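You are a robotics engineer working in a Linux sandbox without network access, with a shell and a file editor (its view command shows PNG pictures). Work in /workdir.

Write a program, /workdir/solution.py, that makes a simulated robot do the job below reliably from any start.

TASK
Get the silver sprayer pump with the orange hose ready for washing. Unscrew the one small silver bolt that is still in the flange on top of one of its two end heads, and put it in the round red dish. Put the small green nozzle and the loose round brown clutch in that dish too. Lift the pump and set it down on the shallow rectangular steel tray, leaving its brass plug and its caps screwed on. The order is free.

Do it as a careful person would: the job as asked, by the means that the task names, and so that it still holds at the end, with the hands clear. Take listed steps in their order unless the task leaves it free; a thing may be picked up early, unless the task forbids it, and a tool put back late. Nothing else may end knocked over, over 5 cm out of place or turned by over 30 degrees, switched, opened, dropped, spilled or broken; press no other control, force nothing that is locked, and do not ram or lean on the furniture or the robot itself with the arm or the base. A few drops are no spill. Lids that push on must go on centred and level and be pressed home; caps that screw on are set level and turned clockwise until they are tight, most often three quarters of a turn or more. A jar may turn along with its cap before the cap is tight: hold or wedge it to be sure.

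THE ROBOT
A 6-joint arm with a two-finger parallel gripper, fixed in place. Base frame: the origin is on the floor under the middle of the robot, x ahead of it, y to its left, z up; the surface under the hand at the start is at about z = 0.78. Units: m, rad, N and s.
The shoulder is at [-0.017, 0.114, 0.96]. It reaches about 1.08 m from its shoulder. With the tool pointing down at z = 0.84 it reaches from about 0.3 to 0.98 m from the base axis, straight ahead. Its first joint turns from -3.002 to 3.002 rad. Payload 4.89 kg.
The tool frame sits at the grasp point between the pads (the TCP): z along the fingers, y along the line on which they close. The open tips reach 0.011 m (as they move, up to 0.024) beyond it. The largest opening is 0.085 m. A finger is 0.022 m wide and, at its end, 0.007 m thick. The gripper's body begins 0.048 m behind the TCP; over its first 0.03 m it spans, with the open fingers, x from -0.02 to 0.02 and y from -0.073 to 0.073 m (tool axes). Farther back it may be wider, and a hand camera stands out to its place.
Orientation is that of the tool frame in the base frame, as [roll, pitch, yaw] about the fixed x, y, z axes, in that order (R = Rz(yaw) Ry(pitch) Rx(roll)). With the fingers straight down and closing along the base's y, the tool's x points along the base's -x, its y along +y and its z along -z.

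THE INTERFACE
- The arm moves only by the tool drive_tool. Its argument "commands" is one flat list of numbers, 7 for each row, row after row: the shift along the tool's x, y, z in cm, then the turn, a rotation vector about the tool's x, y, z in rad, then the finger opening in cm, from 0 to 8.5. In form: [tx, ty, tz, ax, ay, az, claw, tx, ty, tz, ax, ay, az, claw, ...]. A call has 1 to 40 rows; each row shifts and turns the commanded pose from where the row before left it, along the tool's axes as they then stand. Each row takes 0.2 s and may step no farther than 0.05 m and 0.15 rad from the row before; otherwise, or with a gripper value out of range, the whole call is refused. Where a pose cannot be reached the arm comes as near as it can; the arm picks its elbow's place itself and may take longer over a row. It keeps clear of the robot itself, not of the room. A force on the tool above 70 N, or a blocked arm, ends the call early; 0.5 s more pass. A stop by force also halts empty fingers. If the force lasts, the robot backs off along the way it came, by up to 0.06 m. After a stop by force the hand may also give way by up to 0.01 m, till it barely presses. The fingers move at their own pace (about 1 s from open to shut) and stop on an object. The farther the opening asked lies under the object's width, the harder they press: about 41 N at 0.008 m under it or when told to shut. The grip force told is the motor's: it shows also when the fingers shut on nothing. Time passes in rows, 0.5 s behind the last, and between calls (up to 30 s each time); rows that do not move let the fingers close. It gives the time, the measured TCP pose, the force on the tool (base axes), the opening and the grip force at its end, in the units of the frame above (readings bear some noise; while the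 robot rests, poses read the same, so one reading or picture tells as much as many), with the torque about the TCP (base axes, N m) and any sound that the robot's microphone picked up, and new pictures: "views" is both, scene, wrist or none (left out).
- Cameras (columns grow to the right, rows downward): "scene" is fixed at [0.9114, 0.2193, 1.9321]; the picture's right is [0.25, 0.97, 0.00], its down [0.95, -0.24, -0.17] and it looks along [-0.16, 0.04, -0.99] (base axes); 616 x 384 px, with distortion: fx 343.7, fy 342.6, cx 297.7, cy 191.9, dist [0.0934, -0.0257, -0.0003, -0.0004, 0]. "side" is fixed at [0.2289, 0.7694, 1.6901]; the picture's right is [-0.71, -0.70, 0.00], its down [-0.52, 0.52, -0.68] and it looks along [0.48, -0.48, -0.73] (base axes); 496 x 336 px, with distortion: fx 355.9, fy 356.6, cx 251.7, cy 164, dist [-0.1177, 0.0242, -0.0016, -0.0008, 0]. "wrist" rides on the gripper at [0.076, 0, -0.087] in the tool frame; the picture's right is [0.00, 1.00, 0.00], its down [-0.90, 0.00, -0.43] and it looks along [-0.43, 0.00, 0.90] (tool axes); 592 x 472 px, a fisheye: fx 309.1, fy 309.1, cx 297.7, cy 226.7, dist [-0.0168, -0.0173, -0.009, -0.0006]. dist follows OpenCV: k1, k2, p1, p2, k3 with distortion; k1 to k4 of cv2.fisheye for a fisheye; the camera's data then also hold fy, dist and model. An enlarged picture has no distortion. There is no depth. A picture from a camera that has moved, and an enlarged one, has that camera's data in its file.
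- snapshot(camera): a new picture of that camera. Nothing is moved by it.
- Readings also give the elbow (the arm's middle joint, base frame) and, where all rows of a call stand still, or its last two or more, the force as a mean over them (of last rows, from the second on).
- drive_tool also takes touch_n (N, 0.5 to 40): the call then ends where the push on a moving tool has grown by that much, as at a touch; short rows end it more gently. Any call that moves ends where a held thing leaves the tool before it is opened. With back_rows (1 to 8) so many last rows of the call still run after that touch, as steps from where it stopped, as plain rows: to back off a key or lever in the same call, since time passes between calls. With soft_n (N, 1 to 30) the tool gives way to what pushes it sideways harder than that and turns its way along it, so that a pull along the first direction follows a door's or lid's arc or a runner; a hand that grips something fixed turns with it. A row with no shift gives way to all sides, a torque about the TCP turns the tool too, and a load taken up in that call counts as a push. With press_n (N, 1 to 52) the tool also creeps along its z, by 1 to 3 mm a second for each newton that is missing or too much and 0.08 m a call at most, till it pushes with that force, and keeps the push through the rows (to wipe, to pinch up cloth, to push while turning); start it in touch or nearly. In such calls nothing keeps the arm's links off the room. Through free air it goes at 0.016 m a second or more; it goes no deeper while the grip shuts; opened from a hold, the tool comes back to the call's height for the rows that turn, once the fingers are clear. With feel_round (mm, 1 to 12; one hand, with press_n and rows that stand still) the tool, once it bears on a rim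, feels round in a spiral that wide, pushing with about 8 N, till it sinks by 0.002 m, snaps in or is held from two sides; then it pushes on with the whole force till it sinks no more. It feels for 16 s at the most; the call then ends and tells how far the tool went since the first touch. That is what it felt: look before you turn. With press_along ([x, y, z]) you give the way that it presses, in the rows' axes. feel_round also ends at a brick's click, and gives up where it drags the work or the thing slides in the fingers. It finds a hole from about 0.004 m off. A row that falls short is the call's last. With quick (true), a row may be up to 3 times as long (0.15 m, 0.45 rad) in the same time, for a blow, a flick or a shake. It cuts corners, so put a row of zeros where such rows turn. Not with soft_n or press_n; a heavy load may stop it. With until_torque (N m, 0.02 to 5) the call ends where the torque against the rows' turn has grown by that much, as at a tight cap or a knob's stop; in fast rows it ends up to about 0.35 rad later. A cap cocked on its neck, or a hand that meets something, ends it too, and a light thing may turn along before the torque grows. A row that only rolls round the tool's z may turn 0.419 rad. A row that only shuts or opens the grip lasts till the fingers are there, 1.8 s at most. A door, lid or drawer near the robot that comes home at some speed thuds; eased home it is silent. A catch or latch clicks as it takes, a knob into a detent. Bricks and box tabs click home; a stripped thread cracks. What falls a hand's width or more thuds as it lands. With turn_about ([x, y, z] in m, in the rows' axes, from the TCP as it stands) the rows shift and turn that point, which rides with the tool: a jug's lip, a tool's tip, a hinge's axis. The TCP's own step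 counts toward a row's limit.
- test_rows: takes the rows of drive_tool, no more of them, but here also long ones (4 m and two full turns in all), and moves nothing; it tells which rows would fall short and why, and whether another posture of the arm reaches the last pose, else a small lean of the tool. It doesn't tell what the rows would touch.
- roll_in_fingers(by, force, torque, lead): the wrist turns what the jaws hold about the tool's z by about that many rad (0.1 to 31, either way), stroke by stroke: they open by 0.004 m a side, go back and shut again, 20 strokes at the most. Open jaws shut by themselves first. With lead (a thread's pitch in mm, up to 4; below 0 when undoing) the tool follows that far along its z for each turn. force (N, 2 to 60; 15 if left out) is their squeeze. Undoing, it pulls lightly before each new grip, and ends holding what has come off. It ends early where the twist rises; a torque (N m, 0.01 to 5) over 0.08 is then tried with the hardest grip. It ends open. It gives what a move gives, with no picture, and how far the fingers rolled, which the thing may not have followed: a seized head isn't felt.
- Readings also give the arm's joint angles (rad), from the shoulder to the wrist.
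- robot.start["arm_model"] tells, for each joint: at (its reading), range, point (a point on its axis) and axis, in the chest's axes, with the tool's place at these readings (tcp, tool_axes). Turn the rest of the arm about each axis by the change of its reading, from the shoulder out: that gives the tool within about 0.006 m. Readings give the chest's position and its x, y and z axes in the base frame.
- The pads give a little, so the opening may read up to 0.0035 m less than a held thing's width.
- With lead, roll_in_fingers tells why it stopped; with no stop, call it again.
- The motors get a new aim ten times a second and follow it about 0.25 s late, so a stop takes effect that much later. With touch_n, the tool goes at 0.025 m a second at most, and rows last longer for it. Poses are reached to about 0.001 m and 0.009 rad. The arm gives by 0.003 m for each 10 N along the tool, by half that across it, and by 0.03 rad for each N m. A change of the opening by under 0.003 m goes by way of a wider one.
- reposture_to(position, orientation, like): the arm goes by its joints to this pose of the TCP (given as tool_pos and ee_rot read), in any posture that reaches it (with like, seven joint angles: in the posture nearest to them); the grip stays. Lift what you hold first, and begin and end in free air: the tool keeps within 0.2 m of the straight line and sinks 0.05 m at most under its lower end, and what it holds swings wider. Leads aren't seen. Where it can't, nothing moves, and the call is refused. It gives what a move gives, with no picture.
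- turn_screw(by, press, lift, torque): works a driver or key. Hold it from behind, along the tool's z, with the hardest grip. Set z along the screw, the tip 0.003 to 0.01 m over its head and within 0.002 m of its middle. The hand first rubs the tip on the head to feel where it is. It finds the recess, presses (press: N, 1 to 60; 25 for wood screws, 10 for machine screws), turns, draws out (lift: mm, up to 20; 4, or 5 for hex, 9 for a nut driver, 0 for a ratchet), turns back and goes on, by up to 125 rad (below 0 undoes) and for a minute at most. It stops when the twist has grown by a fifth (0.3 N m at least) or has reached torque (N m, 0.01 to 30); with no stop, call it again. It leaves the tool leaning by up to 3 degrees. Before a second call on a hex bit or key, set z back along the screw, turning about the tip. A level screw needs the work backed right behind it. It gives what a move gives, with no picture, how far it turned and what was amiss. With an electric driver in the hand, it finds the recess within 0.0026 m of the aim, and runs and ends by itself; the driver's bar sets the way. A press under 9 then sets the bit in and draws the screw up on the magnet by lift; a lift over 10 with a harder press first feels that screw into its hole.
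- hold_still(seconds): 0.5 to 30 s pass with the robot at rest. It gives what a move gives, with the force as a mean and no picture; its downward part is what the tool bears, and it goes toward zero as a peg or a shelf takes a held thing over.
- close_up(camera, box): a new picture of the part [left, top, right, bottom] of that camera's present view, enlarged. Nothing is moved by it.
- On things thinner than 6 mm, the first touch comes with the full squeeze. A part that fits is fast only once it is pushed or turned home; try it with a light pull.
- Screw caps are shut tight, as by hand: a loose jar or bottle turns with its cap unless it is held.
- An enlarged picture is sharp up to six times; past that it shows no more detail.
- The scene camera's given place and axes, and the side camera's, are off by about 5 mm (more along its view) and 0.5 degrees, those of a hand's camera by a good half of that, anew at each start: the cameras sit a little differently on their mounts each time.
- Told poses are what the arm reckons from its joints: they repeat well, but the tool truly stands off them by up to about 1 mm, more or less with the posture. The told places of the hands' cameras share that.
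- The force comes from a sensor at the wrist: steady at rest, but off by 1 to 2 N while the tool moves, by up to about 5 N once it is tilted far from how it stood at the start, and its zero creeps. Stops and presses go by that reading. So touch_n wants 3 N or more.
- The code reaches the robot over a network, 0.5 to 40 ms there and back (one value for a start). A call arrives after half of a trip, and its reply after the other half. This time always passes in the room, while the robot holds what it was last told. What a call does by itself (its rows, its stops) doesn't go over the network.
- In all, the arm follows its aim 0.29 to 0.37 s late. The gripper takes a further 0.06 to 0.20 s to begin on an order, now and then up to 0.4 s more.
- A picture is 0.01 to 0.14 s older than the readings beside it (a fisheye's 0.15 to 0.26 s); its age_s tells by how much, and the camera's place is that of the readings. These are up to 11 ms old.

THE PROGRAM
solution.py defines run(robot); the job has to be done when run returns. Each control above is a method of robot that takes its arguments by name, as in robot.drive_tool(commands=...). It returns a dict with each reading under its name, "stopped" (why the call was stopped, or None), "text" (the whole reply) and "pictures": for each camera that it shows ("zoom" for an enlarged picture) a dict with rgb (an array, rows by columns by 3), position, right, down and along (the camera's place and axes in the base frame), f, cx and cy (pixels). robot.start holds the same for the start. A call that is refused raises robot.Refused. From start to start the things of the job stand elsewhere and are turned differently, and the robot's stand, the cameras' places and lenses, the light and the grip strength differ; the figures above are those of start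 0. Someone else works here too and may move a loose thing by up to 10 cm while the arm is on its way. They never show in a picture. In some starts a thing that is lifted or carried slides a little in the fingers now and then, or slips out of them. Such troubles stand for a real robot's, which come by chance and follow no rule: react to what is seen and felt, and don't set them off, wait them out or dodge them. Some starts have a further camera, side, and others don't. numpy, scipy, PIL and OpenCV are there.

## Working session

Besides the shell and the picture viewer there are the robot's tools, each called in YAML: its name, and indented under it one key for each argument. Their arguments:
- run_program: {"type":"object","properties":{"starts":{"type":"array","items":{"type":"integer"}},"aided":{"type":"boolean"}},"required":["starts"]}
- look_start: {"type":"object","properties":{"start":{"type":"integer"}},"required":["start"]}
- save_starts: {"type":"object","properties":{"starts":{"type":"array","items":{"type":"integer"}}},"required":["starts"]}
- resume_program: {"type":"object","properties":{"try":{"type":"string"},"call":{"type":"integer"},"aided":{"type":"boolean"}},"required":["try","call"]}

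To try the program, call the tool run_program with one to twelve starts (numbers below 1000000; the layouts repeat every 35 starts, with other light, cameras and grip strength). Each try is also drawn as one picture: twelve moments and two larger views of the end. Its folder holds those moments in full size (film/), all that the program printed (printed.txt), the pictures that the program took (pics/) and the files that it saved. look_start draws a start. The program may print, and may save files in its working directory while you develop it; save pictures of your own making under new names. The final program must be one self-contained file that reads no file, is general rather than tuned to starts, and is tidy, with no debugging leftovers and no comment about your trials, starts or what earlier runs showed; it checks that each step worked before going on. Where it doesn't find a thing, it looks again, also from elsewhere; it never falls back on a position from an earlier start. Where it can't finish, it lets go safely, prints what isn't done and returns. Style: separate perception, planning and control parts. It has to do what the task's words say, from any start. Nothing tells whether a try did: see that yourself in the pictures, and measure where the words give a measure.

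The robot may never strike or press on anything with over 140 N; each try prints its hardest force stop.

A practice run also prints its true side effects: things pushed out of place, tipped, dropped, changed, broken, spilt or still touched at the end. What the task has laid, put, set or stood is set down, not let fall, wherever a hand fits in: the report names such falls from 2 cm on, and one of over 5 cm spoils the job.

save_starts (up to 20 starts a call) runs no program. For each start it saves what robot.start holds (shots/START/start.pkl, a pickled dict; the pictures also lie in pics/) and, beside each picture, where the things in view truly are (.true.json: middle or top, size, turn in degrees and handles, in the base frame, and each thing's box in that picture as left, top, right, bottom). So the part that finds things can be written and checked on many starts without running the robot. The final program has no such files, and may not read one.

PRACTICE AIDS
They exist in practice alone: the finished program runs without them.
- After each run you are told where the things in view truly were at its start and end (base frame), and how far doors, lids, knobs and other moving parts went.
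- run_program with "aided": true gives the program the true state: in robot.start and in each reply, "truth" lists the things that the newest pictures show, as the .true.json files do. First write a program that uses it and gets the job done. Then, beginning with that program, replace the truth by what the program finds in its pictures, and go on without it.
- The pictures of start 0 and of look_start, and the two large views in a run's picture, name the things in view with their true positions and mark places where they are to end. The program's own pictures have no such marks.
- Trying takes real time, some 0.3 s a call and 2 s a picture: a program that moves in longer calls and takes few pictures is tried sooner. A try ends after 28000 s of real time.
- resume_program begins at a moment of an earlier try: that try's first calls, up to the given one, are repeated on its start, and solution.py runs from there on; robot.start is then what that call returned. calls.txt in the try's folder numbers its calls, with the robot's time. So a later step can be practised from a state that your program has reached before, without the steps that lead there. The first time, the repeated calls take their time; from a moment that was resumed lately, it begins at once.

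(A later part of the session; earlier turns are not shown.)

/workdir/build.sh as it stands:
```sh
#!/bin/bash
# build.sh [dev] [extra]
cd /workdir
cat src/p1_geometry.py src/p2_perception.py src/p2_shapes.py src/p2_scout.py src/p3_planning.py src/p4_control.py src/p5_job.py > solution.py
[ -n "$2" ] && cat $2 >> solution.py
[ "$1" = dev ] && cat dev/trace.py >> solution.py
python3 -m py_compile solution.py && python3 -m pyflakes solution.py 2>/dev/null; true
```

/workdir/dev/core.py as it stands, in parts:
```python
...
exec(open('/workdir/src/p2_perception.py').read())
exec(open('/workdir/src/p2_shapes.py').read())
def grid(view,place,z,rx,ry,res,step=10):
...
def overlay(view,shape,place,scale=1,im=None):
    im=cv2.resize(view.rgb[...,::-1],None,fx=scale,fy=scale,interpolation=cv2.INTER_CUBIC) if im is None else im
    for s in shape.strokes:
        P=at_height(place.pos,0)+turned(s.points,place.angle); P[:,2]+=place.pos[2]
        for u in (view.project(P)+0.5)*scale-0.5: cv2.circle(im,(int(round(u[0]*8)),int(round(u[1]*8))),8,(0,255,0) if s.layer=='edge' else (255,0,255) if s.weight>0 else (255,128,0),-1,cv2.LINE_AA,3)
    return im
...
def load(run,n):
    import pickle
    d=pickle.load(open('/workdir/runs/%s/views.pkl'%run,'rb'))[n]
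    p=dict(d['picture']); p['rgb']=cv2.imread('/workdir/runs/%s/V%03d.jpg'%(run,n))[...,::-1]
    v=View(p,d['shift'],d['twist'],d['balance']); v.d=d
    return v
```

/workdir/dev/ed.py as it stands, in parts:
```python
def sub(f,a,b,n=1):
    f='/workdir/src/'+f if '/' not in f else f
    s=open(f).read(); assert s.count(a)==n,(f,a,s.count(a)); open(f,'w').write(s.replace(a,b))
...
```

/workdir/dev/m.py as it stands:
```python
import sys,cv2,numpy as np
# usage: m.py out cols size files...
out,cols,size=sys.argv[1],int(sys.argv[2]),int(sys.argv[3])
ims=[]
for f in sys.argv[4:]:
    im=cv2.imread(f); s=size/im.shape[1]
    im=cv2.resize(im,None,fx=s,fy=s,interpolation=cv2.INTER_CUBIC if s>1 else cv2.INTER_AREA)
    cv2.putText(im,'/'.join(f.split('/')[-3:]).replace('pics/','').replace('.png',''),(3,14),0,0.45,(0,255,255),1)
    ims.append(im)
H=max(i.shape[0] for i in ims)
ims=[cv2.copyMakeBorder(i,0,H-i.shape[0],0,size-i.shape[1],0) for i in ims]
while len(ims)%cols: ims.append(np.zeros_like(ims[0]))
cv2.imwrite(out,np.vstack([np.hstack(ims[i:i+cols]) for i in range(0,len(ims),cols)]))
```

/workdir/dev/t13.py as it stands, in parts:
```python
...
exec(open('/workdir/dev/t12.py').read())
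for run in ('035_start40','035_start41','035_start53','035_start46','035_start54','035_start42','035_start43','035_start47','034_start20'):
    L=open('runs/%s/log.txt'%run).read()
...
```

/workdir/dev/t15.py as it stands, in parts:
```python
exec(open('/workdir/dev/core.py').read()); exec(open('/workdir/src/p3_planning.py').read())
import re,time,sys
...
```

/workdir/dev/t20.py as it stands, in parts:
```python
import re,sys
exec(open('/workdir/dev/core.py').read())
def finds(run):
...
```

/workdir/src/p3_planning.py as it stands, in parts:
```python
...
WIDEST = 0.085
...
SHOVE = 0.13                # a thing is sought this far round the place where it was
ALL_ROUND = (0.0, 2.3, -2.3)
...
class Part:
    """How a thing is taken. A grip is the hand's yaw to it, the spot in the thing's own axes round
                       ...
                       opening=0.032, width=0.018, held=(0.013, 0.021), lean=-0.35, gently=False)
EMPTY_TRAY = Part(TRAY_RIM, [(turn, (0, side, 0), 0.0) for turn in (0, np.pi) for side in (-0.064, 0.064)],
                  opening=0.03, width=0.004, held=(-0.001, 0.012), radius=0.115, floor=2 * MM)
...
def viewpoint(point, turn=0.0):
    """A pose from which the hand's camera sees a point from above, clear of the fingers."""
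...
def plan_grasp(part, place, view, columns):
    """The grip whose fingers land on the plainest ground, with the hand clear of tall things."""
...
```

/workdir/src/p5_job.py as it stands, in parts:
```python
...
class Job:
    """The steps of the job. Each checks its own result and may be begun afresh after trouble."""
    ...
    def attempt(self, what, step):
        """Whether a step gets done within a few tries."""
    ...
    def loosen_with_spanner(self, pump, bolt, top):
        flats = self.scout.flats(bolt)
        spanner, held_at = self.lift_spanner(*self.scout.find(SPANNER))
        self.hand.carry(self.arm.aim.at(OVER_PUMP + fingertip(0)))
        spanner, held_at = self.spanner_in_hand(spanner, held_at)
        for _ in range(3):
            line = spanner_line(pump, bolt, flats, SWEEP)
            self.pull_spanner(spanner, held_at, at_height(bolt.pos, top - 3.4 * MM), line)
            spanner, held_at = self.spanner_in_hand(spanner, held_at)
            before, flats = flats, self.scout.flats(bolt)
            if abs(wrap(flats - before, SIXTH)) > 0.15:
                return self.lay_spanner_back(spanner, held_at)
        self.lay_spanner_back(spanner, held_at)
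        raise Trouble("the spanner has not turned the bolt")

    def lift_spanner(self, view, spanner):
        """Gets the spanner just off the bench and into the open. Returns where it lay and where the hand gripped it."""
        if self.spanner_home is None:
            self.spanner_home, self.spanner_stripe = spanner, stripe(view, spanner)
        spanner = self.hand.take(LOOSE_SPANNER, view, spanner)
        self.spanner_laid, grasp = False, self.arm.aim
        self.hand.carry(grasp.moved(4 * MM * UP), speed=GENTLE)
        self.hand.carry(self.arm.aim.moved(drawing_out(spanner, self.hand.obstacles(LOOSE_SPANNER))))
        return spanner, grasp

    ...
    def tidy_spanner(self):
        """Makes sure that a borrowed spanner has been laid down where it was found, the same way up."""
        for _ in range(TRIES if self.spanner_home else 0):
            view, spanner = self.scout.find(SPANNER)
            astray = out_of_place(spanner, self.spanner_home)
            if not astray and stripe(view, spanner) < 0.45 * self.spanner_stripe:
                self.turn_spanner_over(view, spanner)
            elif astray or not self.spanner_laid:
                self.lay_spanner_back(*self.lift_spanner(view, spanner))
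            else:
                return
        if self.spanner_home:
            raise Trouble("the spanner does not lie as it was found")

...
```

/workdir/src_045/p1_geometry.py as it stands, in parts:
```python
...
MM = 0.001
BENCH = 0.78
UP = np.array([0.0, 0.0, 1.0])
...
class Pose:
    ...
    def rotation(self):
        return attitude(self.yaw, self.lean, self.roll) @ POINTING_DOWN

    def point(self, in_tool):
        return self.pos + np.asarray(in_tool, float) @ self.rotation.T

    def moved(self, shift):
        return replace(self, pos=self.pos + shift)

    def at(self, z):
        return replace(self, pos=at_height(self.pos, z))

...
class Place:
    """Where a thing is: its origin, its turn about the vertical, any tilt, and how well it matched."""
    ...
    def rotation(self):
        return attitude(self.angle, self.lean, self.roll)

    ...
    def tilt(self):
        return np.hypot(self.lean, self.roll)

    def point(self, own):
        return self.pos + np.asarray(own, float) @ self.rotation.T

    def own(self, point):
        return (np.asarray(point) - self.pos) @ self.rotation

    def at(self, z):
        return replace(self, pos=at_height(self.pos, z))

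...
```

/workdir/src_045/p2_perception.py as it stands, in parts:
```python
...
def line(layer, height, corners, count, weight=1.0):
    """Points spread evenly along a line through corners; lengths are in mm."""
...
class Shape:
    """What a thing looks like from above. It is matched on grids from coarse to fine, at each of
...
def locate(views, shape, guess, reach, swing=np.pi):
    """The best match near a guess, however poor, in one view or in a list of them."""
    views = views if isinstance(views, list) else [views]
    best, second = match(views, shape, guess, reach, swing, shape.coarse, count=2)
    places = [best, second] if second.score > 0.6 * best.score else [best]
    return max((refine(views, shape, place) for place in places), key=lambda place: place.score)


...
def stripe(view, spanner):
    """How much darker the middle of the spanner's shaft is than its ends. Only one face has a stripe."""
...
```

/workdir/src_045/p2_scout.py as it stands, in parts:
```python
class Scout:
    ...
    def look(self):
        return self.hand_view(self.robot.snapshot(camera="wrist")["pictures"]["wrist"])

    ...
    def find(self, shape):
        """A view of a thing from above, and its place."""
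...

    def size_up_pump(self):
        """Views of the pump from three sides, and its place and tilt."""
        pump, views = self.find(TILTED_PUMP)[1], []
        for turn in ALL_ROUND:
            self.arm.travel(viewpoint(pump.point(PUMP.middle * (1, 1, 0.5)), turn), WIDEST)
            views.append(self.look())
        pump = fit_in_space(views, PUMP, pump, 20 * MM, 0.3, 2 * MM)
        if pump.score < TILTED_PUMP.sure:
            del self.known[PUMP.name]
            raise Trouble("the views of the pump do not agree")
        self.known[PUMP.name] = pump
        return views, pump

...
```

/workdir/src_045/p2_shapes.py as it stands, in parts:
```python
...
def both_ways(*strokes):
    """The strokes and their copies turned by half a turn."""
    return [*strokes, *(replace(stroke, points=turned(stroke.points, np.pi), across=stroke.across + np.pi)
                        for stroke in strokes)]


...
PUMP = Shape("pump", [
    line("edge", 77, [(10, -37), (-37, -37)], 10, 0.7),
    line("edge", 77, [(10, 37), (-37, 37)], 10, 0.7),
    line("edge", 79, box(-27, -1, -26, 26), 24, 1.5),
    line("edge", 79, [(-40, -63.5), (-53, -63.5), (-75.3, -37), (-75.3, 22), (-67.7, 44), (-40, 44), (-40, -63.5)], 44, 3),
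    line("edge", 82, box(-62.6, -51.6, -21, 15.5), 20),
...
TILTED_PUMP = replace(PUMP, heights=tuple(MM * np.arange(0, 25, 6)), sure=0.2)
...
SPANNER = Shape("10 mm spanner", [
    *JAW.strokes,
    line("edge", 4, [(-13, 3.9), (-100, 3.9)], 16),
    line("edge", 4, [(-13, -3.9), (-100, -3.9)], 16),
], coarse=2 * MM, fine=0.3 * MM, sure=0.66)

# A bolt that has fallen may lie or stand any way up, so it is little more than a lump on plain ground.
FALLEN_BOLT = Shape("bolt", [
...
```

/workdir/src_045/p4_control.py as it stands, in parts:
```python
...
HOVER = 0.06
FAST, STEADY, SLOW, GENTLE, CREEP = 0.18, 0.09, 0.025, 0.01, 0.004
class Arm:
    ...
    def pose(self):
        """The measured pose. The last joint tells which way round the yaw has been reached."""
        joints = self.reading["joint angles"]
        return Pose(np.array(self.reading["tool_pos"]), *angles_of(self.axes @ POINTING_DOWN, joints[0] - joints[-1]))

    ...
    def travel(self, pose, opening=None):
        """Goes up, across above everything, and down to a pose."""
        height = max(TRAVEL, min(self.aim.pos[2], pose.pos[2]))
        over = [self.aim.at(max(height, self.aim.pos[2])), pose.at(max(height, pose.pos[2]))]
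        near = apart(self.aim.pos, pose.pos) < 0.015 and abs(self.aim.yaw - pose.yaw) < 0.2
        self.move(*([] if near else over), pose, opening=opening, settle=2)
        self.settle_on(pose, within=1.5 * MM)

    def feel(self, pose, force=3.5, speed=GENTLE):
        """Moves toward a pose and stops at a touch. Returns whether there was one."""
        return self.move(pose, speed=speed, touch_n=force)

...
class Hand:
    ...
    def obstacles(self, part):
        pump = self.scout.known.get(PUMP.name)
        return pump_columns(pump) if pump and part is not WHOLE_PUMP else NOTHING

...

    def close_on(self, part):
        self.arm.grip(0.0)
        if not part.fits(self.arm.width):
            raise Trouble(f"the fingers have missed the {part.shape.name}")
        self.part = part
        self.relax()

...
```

View /workdir/v/a.png

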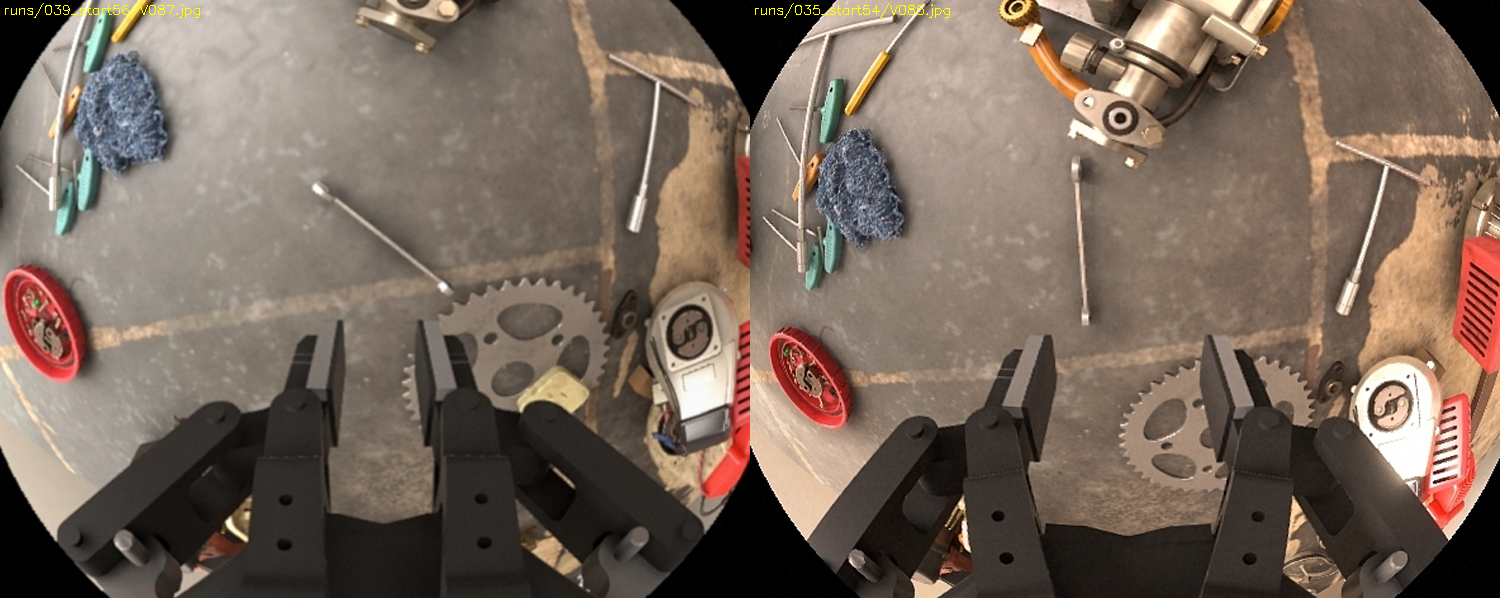

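```bash
cd /workdir && cat > dev/t21.py <<'E'
exec(open('/workdir/dev/core.py').read())
import glob,os
EDGE = Shape("edge", both_ways(
    line("ridge", 13, [(0, 0), (70, 0)], 16, 2),
    line("edge", 12, [(-55, 2.3), (55, 2.3)], 22, 1),
    line("light", 15, [(60, 0), (72, 0)], 4, 0.5),
    line("ridge", 12, [(82, 0), (100, 0)], 6, -1),
    line("busy", 8, [(-50, 16), (50, 16)], 16, -0.7),
), coarse=2 * MM, fine=0.5 * MM, period=np.pi, sure=0.5)
ims=[]
for run,ns in (("039_start56",range(85,92)),("035_start54",range(83,92))):
    for n in ns:
        try: v=load(run,n)
        except Exception as e: continue
        if not v.fisheye: continue
        pos=v.d['pose'][0]
        g=Place(np.array([0.68,0.33,BENCH]))
        p=locate(v,EDGE,g,0.15); q=locate(v,SPANNER,g,0.15)
        print(run,n,np.round(p.pos*1000),round(np.degrees(p.angle)),'%.2f'%p.score,'flat %.2f'%q.score)
        im=overlay(v,EDGE,p); cv2.putText(im,'%s %d %.2f'%(run,n,p.score),(5,20),0,0.6,(0,255,255),2); ims.append(im)
while len(ims)%4: ims.append(np.zeros_like(ims[0]))
cv2.imwrite('v/a.png',cv2.resize(np.vstack([np.hstack(ims[i:i+4]) for i in range(0,len(ims),4)]),None,fx=0.7,fy=0.7,interpolation=cv2.INTER_AREA))
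E
python3 dev/t21.py
```

```text
039_start56 85 [830. 433. 780.] 39 0.61 flat 0.84
039_start56 87 [730. 330. 780.] 76 0.87 flat 0.48
039_start56 88 [742. 351. 780.] 76 0.68 flat 0.78
039_start56 89 [742. 351. 780.] 76 0.66 flat 0.79
039_start56 91 [824. 431. 780.] 39 0.61 flat 0.83
035_start54 83 [661. 277. 780.] 31 0.91 flat 0.50
035_start54 85 [678. 287. 780.] 28 0.87 flat 0.42
035_start54 86 [832. 356. 780.] 21 0.81 flat 0.46
035_start54 87 [676. 286. 780.] 30 0.87 flat 0.45
035_start54 89 [675. 286. 780.] 30 0.86 flat 0.44
035_start54 90 [675. 286. 780.] 29 0.83 flat 0.44
```

View /workdir/v/a.png

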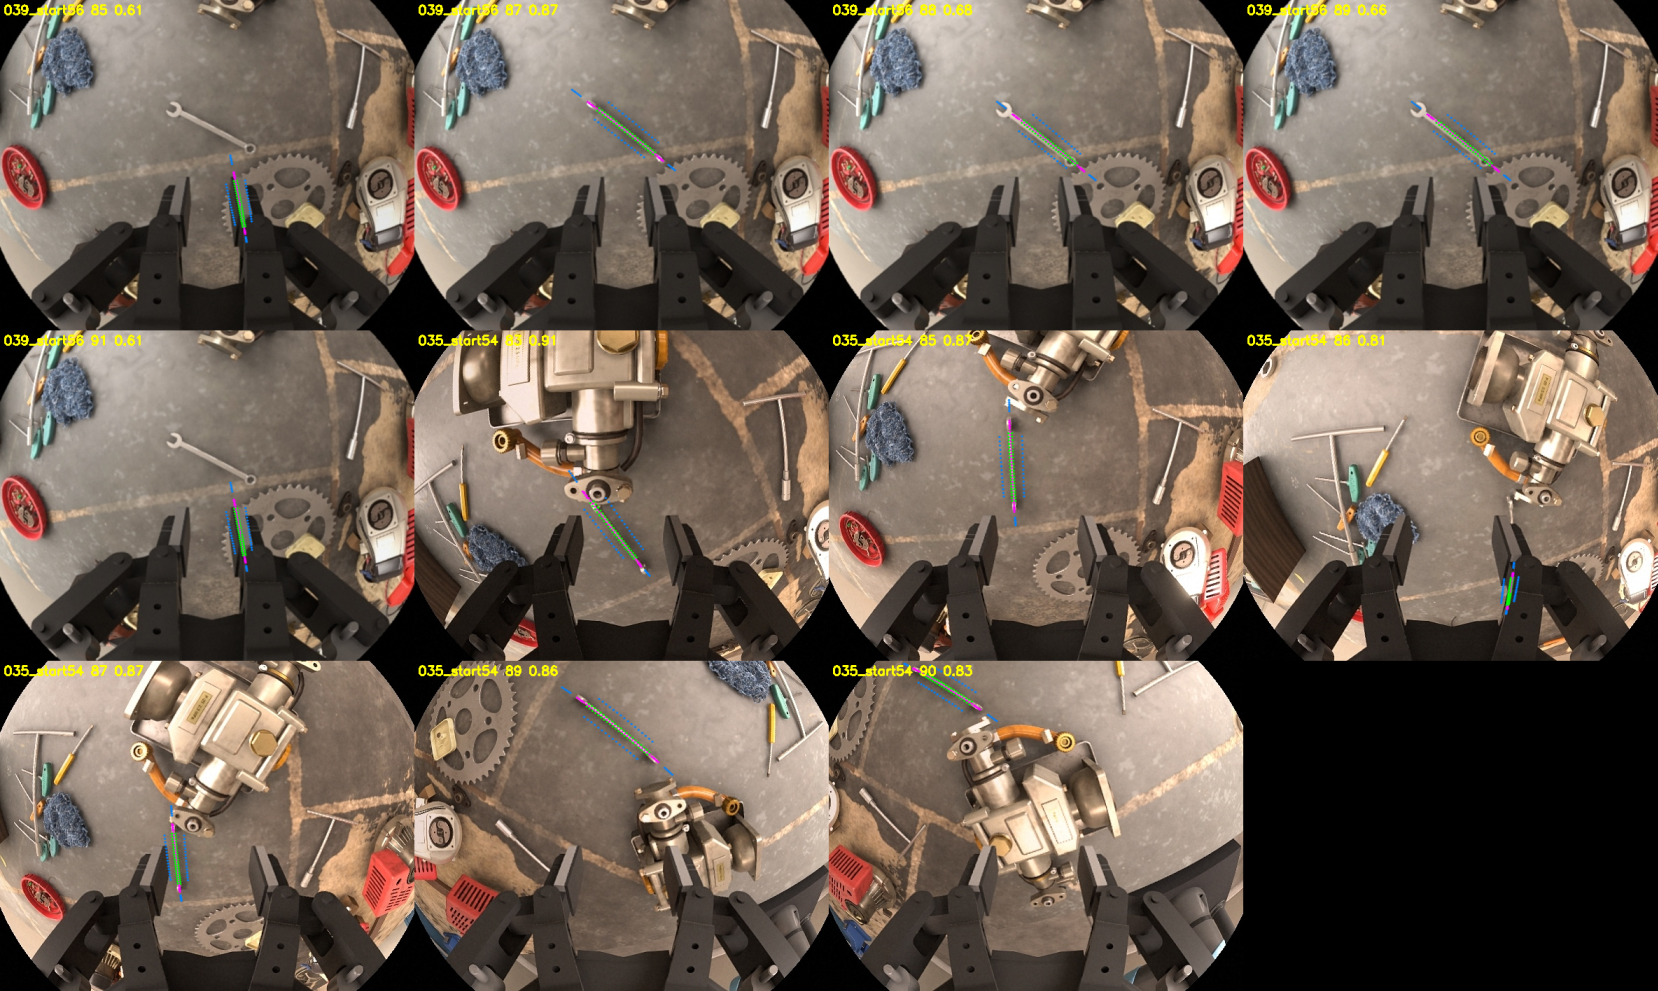

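```bash
cd /workdir && python3 - <<'E'
exec(open('/workdir/dev/ed.py').read())
sub('p2_shapes.py','''# A bolt that has fallen may lie''','''# After a fall the spanner may stand on its edge. This shape's origin is the middle of the shaft.
SPANNER_EDGE = Shape("spanner's edge", both_ways(
    line("ridge", 13, [(0, 0), (70, 0)], 16, 2),
    line("edge", 12, [(-55, 2.3), (55, 2.3)], 22),
    line("light", 15, [(60, 0), (72, 0)], 4, 0.5),
    line("ridge", 12, [(82, 0), (100, 0)], 6, -1),
    line("busy", 8, [(-50, 16), (50, 16)], 16, -0.7),
), coarse=2 * MM, fine=0.5 * MM, period=np.pi, sure=0.6)

# A bolt that has fallen may lie''')
sub('p2_scout.py','''    def size_up_pump(self):
        """Views of the pump from three sides, and its place and tilt."""
        pump, views = self.find(TILTED_PUMP)[1], []
        for turn in ALL_ROUND:
            self.arm.travel(viewpoint(pump.point(PUMP.middle * (1, 1, 0.5)), turn), WIDEST)
            views.append(self.look())
''','''    def look_all_round(self, point):
        views = []
        for turn in ALL_ROUND:
            self.arm.travel(viewpoint(point, turn), WIDEST)
            views.append(self.look())
        return views

    def spanner_on_edge(self):
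        """A view and the place of a fallen spanner if it stands on its edge, or else nothing."""
        last = self.known[SPANNER.name]
        views = self.look_all_round(last.pos)
        edge, flat = (locate(views, shape, last, SHOVE) for shape in (SPANNER_EDGE, SPANNER))
        return (views[0], edge) if edge.score > max(flat.score, SPANNER_EDGE.sure) else None

    def size_up_pump(self):
        """Views of the pump from three sides, and its place and tilt."""
        pump = self.find(TILTED_PUMP)[1]
        views = self.look_all_round(pump.point(PUMP.middle * (1, 1, 0.5)))
''')
sub('p3_planning.py','''EMPTY_TRAY = Part(''','''UPRIGHT_SPANNER = Part(SPANNER_EDGE, [(turn, (along, side, 0), 10 * abs(along)) for turn in (0, np.pi)
                                      for along in (-0.03, 0, 0.03) for side in (-0.02, 0.02)],
                       opening=0.0, width=0.0, held=(0, 0), radius=11 * MM, floor=9 * MM)
EMPTY_TRAY = Part(''')
sub('p4_control.py','''    def close_on(self, part):
''','''    def topple(self, part, view, place):
        """Pushes a thing that stands on its edge over with the shut fingers."""
        beside = plan_grasp(part, place, view, self.obstacles(part))
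        self.arm.travel(beside.moved(HOVER * UP), 0.0)
        if not self.arm.feel(beside, speed=SLOW):
            self.arm.feel(beside.moved(-1.1 * place.own(beside.pos)[1] * place.rotation[:, 1]), speed=SLOW)

    def close_on(self, part):
''')
sub('p5_job.py','''self.lift_spanner(*self.scout.find(SPANNER))''','''self.lift_spanner(*self.find_spanner())''')
sub('p5_job.py','''            view, spanner = self.scout.find(SPANNER)
''','''            view, spanner = self.find_spanner()
''')
sub('p5_job.py','''    def lift_spanner(self, view, spanner):
''','''    def find_spanner(self):
        """A view of the spanner lying flat, and its place."""
        on_edge = not self.spanner_laid and self.scout.spanner_on_edge()
        if on_edge:
            self.hand.topple(UPRIGHT_SPANNER, *on_edge)
        return self.scout.find(SPANNER)

    def lift_spanner(self, view, spanner):
''')
E
grep -n "Slipped\|let_go\|> find  10 mm" runs/035_start54/log.txt | head -12; grep -n -A12 "! .*spanner.* Slipped" runs/035_start54/log.txt | head -30 | cut -c1-170
```

```text
56:  54.6  ! lay_in_dish Slipped('what the fingers held has slipped out')
57:  54.6 ! put_in_dish Slipped('what the fingers held has slipped out')
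58:  54.6 > let_go 
256: 271.3      > find  10 mm spanner
282: 301.5     ! pull_spanner Slipped('what the fingers held has slipped out')
283: 301.5    ! loosen_with_spanner Slipped('what the fingers held has slipped out')
284: 301.5   ! take_bolt_out Slipped('what the fingers held has slipped out')
285: 301.5  ! fetch Slipped('what the fingers held has slipped out')
286: 301.5 ! put_in_dish Slipped('what the fingers held has slipped out')
287: 301.5 > let_go 
344: 365.7      > find  10 mm spanner
464: 571.3 > let_go 
282: 301.5     ! pull_spanner Slipped('what the fingers held has slipped out')
283: 301.5    ! loosen_with_spanner Slipped('what the fingers held has slipped out')
284- 301.5   ! take_bolt_out Slipped('what the fingers held has slipped out')
285- 301.5  ! fetch Slipped('what the fingers held has slipped out')
286- 301.5 ! put_in_dish Slipped('what the fingers held has slipped out')
287- 301.5 > let_go 
288- 301.5  > release 
289- 301.5   . #170 rows 3  -> [662.9 298.8 909.7] F[ 0.1 -0.3 -0.1] Mz 0.01 w8.1 
290- 302.7   . #171 rows 6  -> [662.4 297.9 940.3] F[-0.1 -0.5 -0.2] Mz 0.01 w8.1 
291- 304.5  . #172 rows 2  -> [ 662.2  298.1 1000.3] F[ 0.4  0.  -0.3] Mz -0.01 w8.1 
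292- 305.5 > put_in_dish  bolt
293- 305.5  > find  dish
294- 305.5   . #173 rows 15  -> [ 991.1   12.9 1000.1] F[ 0.5 -0.2 -0.1] Mz 0.01 w8.1 
295- 309.2   locate V68 dish P(1017.9 12.9 780.0 a0.0 s0.67) 0.13 -> P(1016.1 11.3 780.0 a0.0 s0.69) 
```

```bash
cd /workdir && cat > dev/x9.py <<'E'


def run(robot):
    job = Job(robot); arm, scout, hand = job.arm, job.scout, job.hand
    here = Place(arm.pose.pos).at(BENCH)
    job.attempt("look", job.look_pump_over)
    y0 = scout.known[PUMP.name].pos[1] + 0.208
    job.spanner_home = Place(np.array([0.727, y0 - 0.208, BENCH]), np.radians(-92))
    scout.known[SPANNER.name] = here
    job.spanner_stripe, job.spanner_laid = 0.55, False
    def truth():
        t = [t for t in robot.snapshot(camera="wrist")["truth"] if t["name"] == "10 mm spanner"]
        return t and (t[0]["centre"], t[0]["yaw"], t[0]["tilt"])
    find = scout.find
    def find2(shape):
        view, sp = find(shape)
        if shape is SPANNER: print(" ->", truth(), "%.2f" % stripe(view, sp))
        return view, sp
    scout.find = find2
    print("tidy:", job.attempt("tidy", job.tidy_spanner))
E
./build.sh dev dev/x9.py; sed -n 168,175p runs/035_start54/calls.txt
```

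```text
168 298.3 s close_up
169 301.5 s drive_tool
170 302.7 s drive_tool
171 304.5 s drive_tool
172 305.5 s drive_tool
173 309.2 s drive_tool
174 309.2 s snapshot
175 309.3 s close_up
```

resume_program:
  try: "035_start54"
  call: 172
  aided: true

```text
start 54: the program ran to its end; ended at 743 s after 205 calls; force stops 0; side effects: parts tray was pushed out of place; picture: runs/048_start54/film.png
truly, at the start (base frame, m): green nozzle middle [0.644, 0.36, 0.784], turned -158.0 degrees; red tank lid middle [1.018, 0.012, 0.794], turned -2.0 degrees; sprayer pump middle [0.77, 0.475, 0.825], turned -82.0 degrees; steel parts tray middle [0.45, 0.23, 0.791], turned -90.0 degrees; loose clutch middle [0.646, 0.32, 0.785], turned -90.0 degrees; green screwdriver middle [0.755, -0.314, 0.941], turned -58.0 degrees; cleaning brush middle [0.806, -0.295, 0.94], turned 122.0 degrees; 19 mm plug spanner middle [0.834, -0.258, 0.945], turned -59.0 degrees; long T-spanner middle [0.702, -0.014, 0.796], turned 16.0 degrees; tool tray middle [0.831, -0.285, 0.942], turned -58.0 degrees; 4.5 mm T-handle hex key middle [0.666, -0.032, 0.785], turned -80.0 degrees; yellow screwdriver middle [0.888, -0.24, 0.943], turned -59.0 degrees; small screwdriver middle [0.595, 0.049, 0.786], turned 162.0 degrees; 12 mm spanner middle [0.868, -0.253, 0.938], turned -58.0 degrees; 24 mm spanner middle [0.48, -0.372, 0.787], turned -88.0 degrees; teal screwdriver middle [0.906, -0.227, 0.943], turned -57.0 degrees
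truly, at the end (base frame, m): green nozzle middle [1.001, -0.038, 0.788], turned 151.0 degrees; red tank lid middle [1.018, 0.012, 0.794], turned -2.0 degrees; sprayer pump middle [0.355, 0.206, 0.827], turned -9.0 degrees; steel parts tray middle [0.369, 0.203, 0.791], turned -96.0 degrees; loose clutch middle [1.013, 0.018, 0.797], turned -108.0 degrees; 10 mm spanner middle [0.729, 0.335, 0.783], turned -92.0 degrees; head bolt middle [0.484, 0.244, 0.852], turned -6.0 degrees; chain sprocket middle [0.81, 0.518, 0.782], turned -90.0 degrees; blue rag middle [0.72, 0.067, 0.793]; air filter cover middle [0.811, 0.578, 0.791], turned -100.0 degrees; short T-spanner middle [0.544, 0.51, 0.786], turned 18.0 degrees; 4 mm T-handle hex key middle [0.794, -0.009, 0.785], turned -86.0 degrees; thin rusty nut middle [0.827, 0.587, 0.789], turned -90.0 degrees; valve cover middle [0.693, 0.593, 0.787], turned -70.0 degrees; primer bulb middle [1.07, 0.299, 0.873], slid to -0.0 (shut 0.0, open 0.006); steel pin middle [0.8, 0.034, 0.789], turned -172.0 degrees
truly, parts that move: clutch drum turns from 0 (shut) to 360 (open) degrees: 0 at the start, 0 to 0.3 on the way, 0.3 at the end; clutch rotor turns from 0 (shut) to 360 (open) degrees: 0 at the start, 0 to 0 on the way, 0 at the end; primer bulb slides from 0 (shut) to 6 (open) mm: -0 at the start, -0 to -0 on the way, -0 at the end; starter handle slides from 0 (shut) to 450 (open) mm: -0 at the start, -0 to -0 on the way, -0 at the end
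 -> ([0.671, 0.297, 0.783], -152.0, 0) 0.55
While trying to tidy: what the fingers held has slipped out.
 -> ([0.633, 0.277, 0.783], -151.0, 0) 0.46
While trying to tidy: the 10 mm spanner is no longer where it was.
 -> ([0.633, 0.277, 0.783], -151.0, 0) 0.43
While trying to tidy: what the fingers held has slipped out.
 -> ([0.73, 0.337, 0.783], -93.0, 0) 0.67
While trying to tidy: what the fingers held has slipped out.
 -> ([0.729, 0.337, 0.783], -99.0, 0) 0.69
While trying to tidy: what the fingers held has slipped out.
 -> ([0.726, 0.337, 0.783], -102.0, 0) 0.64
 -> ([0.729, 0.335, 0.783], -92.0, 0) 0.69
tidy: True
```

```bash
cd /workdir && grep -n "TRUE pump\|TRUE 10\|! \|> l\|> take\|plan_grasp\|> find_sp" runs/048_start54/log.txt | cut -c1-190 | head -50
```

```text
1: 305.5 > look_pump_over 
5: 305.5    TRUE 10 mm spanner [0.677, 0.286, 0.79] yaw -151.0 tilt 90
17: 332.4    TRUE pump P(448.8 267.3 781.0 a89.5 s0.00) tilt 0
39: 349.7  > find_spanner 
46: 367.6   plan_grasp spanner's edge P(676.9 287.0 780.0 a29.4 s0.80) V13 arr -> T(686.7 269.6 813.4 y29.4 l0.0) 
52: 387.4    TRUE 10 mm spanner [0.671, 0.297, 0.783] yaw -152.0 tilt 0
59: 391.3  > lift_spanner  V17 P(613.7 266.4 780.0 a-145.1 s0.67)
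60: 391.3   > take  10 mm spanner V17 P(613.7 266.4 780.0 a-145.1 s0.67)
61: 391.3    plan_grasp 10 mm spanner P(613.7 266.4 780.0 a-145.1 s0.67) V17 arr -> T(661.3 299.6 804.4 y34.9 l0.0) 
73: 409.7  ! lift_spanner Slipped('what the fingers held has slipped out')
74: 409.7 ! tidy_spanner Slipped('what the fingers held has slipped out')
75: 409.7 > let_go 
81: 415.1  > find_spanner 
84: 416.4   TRUE 10 mm spanner [0.633, 0.277, 0.783] yaw -151.0 tilt 0
95: 447.7    TRUE pump P(435.2 267.3 782.0 a87.5 l0.0 r1.0 s0.00) tilt 1
109: 466.7  > lift_spanner  V30 P(577.7 246.4 780.0 a-151.5 s0.75)
110: 466.7   > take  10 mm spanner V30 P(577.7 246.4 780.0 a-151.5 s0.75)
111: 466.7    plan_grasp 10 mm spanner P(577.7 246.4 780.0 a-151.5 s0.75) V30 arr -> T(628.7 274.0 804.4 y28.5 l0.0) 
114: 475.4   ! take Trouble('the 10 mm spanner is no longer where it was')
115: 475.4  ! lift_spanner Trouble('the 10 mm spanner is no longer where it was')
116: 475.4 ! tidy_spanner Trouble('the 10 mm spanner is no longer where it was')
117: 475.4 > let_go 
123: 481.2  > find_spanner 
143: 525.5  > lift_spanner  V41 P(577.7 246.1 780.0 a-151.4 s0.76)
144: 525.5   > take  10 mm spanner V41 P(577.7 246.1 780.0 a-151.4 s0.76)
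145: 525.5    plan_grasp 10 mm spanner P(577.7 246.1 780.0 a-151.4 s0.76) V41 arr -> T(628.6 273.9 804.4 y28.6 l0.0) 
158: 549.2  > lay_spanner_back  P(574.6 244.5 780.0 a-151.4 s0.48) T(625.5 272.3 804.6 y28.6 l-0.0)
160: 555.7  ! lay_spanner_back Slipped('what the fingers held has slipped out')
161: 555.7 ! tidy_spanner Slipped('what the fingers held has slipped out')
162: 555.7 > let_go 
168: 560.8  > find_spanner 
171: 563.8   TRUE 10 mm spanner [0.73, 0.337, 0.783] yaw -93.0 tilt 0
185: 591.8  > lift_spanner  V49 P(726.4 272.8 780.0 a-93.1 s0.83)
186: 591.8   > take  10 mm spanner V49 P(726.4 272.8 780.0 a-93.1 s0.83)
187: 591.8    plan_grasp 10 mm spanner P(726.4 272.8 780.0 a-93.1 s0.83) V49 arr -> T(729.5 330.7 804.4 y86.9 l0.0) 
200: 612.1  > lay_spanner_back  P(726.7 271.9 780.0 a-93.2 s0.70) T(730.0 329.8 804.4 y86.8 l-0.0)
202: 614.2  ! lay_spanner_back Slipped('what the fingers held has slipped out')
203: 614.2 ! tidy_spanner Slipped('what the fingers held has slipped out')
204: 614.2 > let_go 
210: 619.1  > find_spanner 
212: 622.1   TRUE 10 mm spanner [0.729, 0.337, 0.783] yaw -99.0 tilt 0
226: 651.8  > lift_spanner  V57 P(718.6 273.4 780.0 a-99.2 s0.81)
227: 651.8   > take  10 mm spanner V57 P(718.6 273.4 780.0 a-99.2 s0.81)
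228: 651.8    plan_grasp 10 mm spanner P(718.6 273.4 780.0 a-99.2 s0.81) V57 arr -> T(727.8 330.6 804.4 y80.8 l0.0) 
241: 671.1  > lay_spanner_back  P(719.1 272.2 780.0 a-99.3 s0.73) T(728.4 329.4 804.2 y80.7 l-0.0)
243: 672.5  ! lay_spanner_back Slipped('what the fingers held has slipped out')
244: 672.5 ! tidy_spanner Slipped('what the fingers held has slipped out')
245: 672.5 > let_go 
251: 677.1  > find_spanner 
253: 679.9   TRUE 10 mm spanner [0.726, 0.337, 0.783] yaw -102.0 tilt 0
```

```bash
cd /workdir && sed -n '30,38p;59,114p' runs/048_start54/log.txt | cut -c1-200
```

```text
 337.1   locate V8 bolt head P(326.4 250.6 780.0 a0.0 s0.00) 0.004 -> P(330.1 246.4 780.0 a0.2 s0.21) 
 337.1   locate V8 empty hole P(326.4 250.6 780.0 a0.0 s0.00) 0.002 -> P(326.9 250.0 780.0 a0.0 s0.56) 
 337.1   . #18 rows 19  -> [571.8 267.  940.4] F[ 0.5 -0.6  0. ] Mz 0.03 w85.1 g0 
 341.9   locate V10 port P(571.6 267.0 780.0 a0.0 s0.00) 0.01 -> P(569.5 267.1 780.0 a0.0 s0.60) 
 341.9   . #21 rows 35  -> [572.  267.2 940.1] F[0.1 0.  0. ] Mz 0.03 w85.1 g0 
 349.7   locate V12 port P(571.6 267.0 780.0 a0.0 s0.00) 0.01 -> P(571.6 268.3 780.0 a0.0 s0.54) 
 349.7   fit_mount [[arr V7 P(569.8 268.6 780.0 a0.0 s0.52) [   0.  -121.1    0. ]] [arr V8 P(326.8 271.3 780.0 a0.0 s0.55) [  0.  121.1   0. ]] [arr V10 P(569.5 267.1 780.0 a0.0 s0.60) [   0.  -121.1
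 349.7  study_flanges -> [P(449.4 269.0 780.0 a89.4 s0.54) P(570.7 288.4 780.0 a89.4 s0.31)] 
 349.7 > tidy_spanner 
 391.3  > lift_spanner  V17 P(613.7 266.4 780.0 a-145.1 s0.67)
 391.3   > take  10 mm spanner V17 P(613.7 266.4 780.0 a-145.1 s0.67)
 391.3    plan_grasp 10 mm spanner P(613.7 266.4 780.0 a-145.1 s0.67) V17 arr -> T(661.3 299.6 804.4 y34.9 l0.0) 
 391.3    . #40 rows 6  -> [661.8 299.3 864.8] F[0.3 0.  0. ] Mz 0.02 w24.1 g0 
 395.7    locate V20 10 mm spanner P(613.7 266.4 780.0 a-145.1 s0.67) 0.008 0.3 -> P(613.7 265.9 780.0 a-151.6 s0.73) 
 395.7    . #43 rows 2  -> [665.2 292.6 863.8] F[-0.5  0.1  0.1] Mz 0.01 w24.1 g0 
 397.5    . #44 rows 11 touch -> [665.3 293.  810. ] F[0.  0.4 0.5] Mz 0.03 w24.1 g0 
 400.3    . #45 rows 9 touch -> [665.1 292.8 803.7] F[0.3 0.1 0.5] Mz 0.02 w24.1 g0 stopped in row 9: the force on the tool changed by as much as was asked; the commanded pos
 402.6    . #46 rows 2  -> [664.1 293.4 804.8] F[-0.1 -0.1  0. ] Mz 0.01 w24.1 g0 
 403.6    . #47 rows 3  -> [664.8 294.2 804.9] F[-0.1 -0.3 -0.1] Mz 0.00 w8.4 g36 
 405.5    . #48 rows 3  -> [664.1 293.4 804.8] F[ 0.  -0.2  0.1] Mz -0.01 w8.4 g6 
 406.7   take -> P(613.7 265.9 780.0 a-151.6 s0.73) 
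 406.7   . #49 rows 4  -> [664.6 294.  808. ] F[-0.3 -0.5 -0.5] Mz 0.00 w8.4 g6 
 408.1   . #50 rows 9  -> [616.1 266.9 810.5] F[0.3 0.3 1.6] Mz 0.00 w6.4 g0 stopped in row 6: the held thing left the tool; the commanded pose is now the measured one
 409.7  ! lift_spanner Slipped('what the fingers held has slipped out')
 409.7 ! tidy_spanner Slipped('what the fingers held has slipped out')
 409.7 > let_go 
 409.7  > release 
 409.7   . #51 rows 3  -> [616.5 267.1 809.6] F[ 0.1 -0.3  0.2] Mz 0.00 w14.3 g0 
 411.7   . #52 rows 6  -> [616.3 266.9 839.8] F[ 0.1 -0.2  0.4] Mz 0.00 w14.3 g0 
 413.5  . #53 rows 5  -> [615.8 267.  999.2] F[-0.3  0.1  0.2] Mz 0.00 w14.3 g0 
 415.1 > tidy_spanner 
 415.1  > find_spanner 
 415.1   . #54 rows 3  -> [628.5 272.9 999.5] F[-0.6 -0.1  0.6] Mz 0.01 w85.1 g1 
 416.4   TRUE steel parts tray [0.448, 0.229, 0.791] yaw -90.0 tilt 0
 416.4   TRUE 10 mm spanner [0.633, 0.277, 0.783] yaw -151.0 tilt 0
 416.4   . #56 rows 23  -> [603.1 272.5 999.1] F[-0.2 -0.1 -0.2] Mz -0.01 w85.1 g0 
 421.6   . #58 rows 40  -> [611.7 254.2 999.7] F[ 0.5  0.  -0.1] Mz 0.02 w85.1 g0 
 430.3   . #59 rows 4  -> [612.4 252.9 999.7] F[-0.2 -0.1  0.1] Mz 0.00 w85.1 g0 
 431.7   locate [V21 V22 V23] spanner's edge P(616.0 266.9 780.0 a0.0 s0.00) 0.13 -> P(620.0 270.5 780.0 a28.3 s0.37) 
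 431.7   locate [V21 V22 V23] 10 mm spanner P(616.0 266.9 780.0 a0.0 s0.00) 0.13 -> P(576.8 247.7 780.0 a-151.4 s0.47) (4.4s)
 431.7   > find  10 mm spanner
 431.7    . #61 rows 24  -> [587.6 273.3 999.4] F[ 0.3 -0.1  0.1] Mz 0.01 w85.1 g0 
 443.3    locate V24 10 mm spanner P(616.0 266.9 780.0 a0.0 s0.00) 0.13 -> P(511.7 150.9 780.0 a-149.3 s0.55) 
 443.3    . #63 rows 5  -> [560.9 176.6 998.4] F[-0.3  0.   0.2] Mz 0.01 w85.1 g0 
 446.7    . #64 rows 2  -> [ 561.4  177.3 1000.5] F[-0.2 -0.1 -0.1] Mz 0.01 w85.1 g0 
 447.7    TRUE pump P(435.2 267.3 782.0 a87.5 l0.0 r1.0 s0.00) tilt 1
 447.7    locate V25 10 mm spanner P(511.7 150.9 780.0 a-149.3 s0.55) 0.13 -> P(595.1 259.1 780.0 a-308.0 s0.45) 
 447.7    . #66 rows 4  -> [ 583.   232.6 1000.7] F[-0.1 -0.4  0.3] Mz 0.01 w85.1 g0 
 450.7    locate V26 10 mm spanner P(595.1 259.1 780.0 a-308.0 s0.45) 0.13 -> P(594.6 260.3 780.0 a-312.3 s0.45) 
 450.7    locate V27 10 mm spanner P(594.6 260.3 780.0 a-312.3 s0.45) 0.008 0.3 -> P(594.6 261.1 780.0 a-311.7 s0.46) 
 450.7    . #69 rows 24  -> [ 560.5  272.3 1000.5] F[-0.3 -0.5 -0.1] Mz 0.00 w85.1 g0 
 458.8    locate V28 10 mm spanner P(616.0 266.9 780.0 a0.0 s0.00) 0.13 -> P(490.2 151.8 780.0 a-6.0 s0.53) 
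 458.8    . #71 rows 7  -> [436.1 162.9 999.8] F[-0.1 -0.1 -0.2] Mz 0.01 w85.1 g0 
 462.6    locate V29 10 mm spanner P(490.2 151.8 780.0 a-6.0 s0.53) 0.13 -> P(577.0 244.9 780.0 a-149.0 s0.49) 
 462.6    . #73 rows 8  -> [ 598.4  272.  1000.6] F[-0.3  0.   0.5] Mz 0.01 w85.1 g0 
 466.7    locate V30 10 mm spanner P(577.0 244.9 780.0 a-149.0 s0.49) 0.13 -> P(578.5 246.4 780.0 a-151.2 s0.75) 
 466.7    locate V31 10 mm spanner P(578.5 246.4 780.0 a-151.2 s0.75) 0.008 0.3 -> P(577.7 246.4 780.0 a-151.5 s0.75) 
 466.7   find -> [V30 P(577.7 246.4 780.0 a-151.5 s0.75)] 
 466.7  find_spanner -> [V30 P(577.7 246.4 780.0 a-151.5 s0.75)] 
 466.7  > lift_spanner  V30 P(577.7 246.4 780.0 a-151.5 s0.75)
 466.7   > take  10 mm spanner V30 P(577.7 246.4 780.0 a-151.5 s0.75)
 466.7    plan_grasp 10 mm spanner P(577.7 246.4 780.0 a-151.5 s0.75) V30 arr -> T(628.7 274.0 804.4 y28.5 l0.0) 
 466.7    . #77 rows 27  -> [628.8 274.3 865.4] F[ 0.1 -0.2  0.4] Mz 0.00 w23.5 g0 
 475.4    locate V33 10 mm spanner P(577.7 246.4 780.0 a-151.5 s0.75) 0.008 0.3 -> P(574.2 243.7 780.0 a-148.6 s0.43) 
 475.4   ! take Trouble('the 10 mm spanner is no longer where it was')
```

```bash
cd /workdir && python3 dev/m.py v/a.png 4 420 runs/048_start54/V0{17,19,21,24,27,30,32,41}.jpg
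```

```text
(no output)
```

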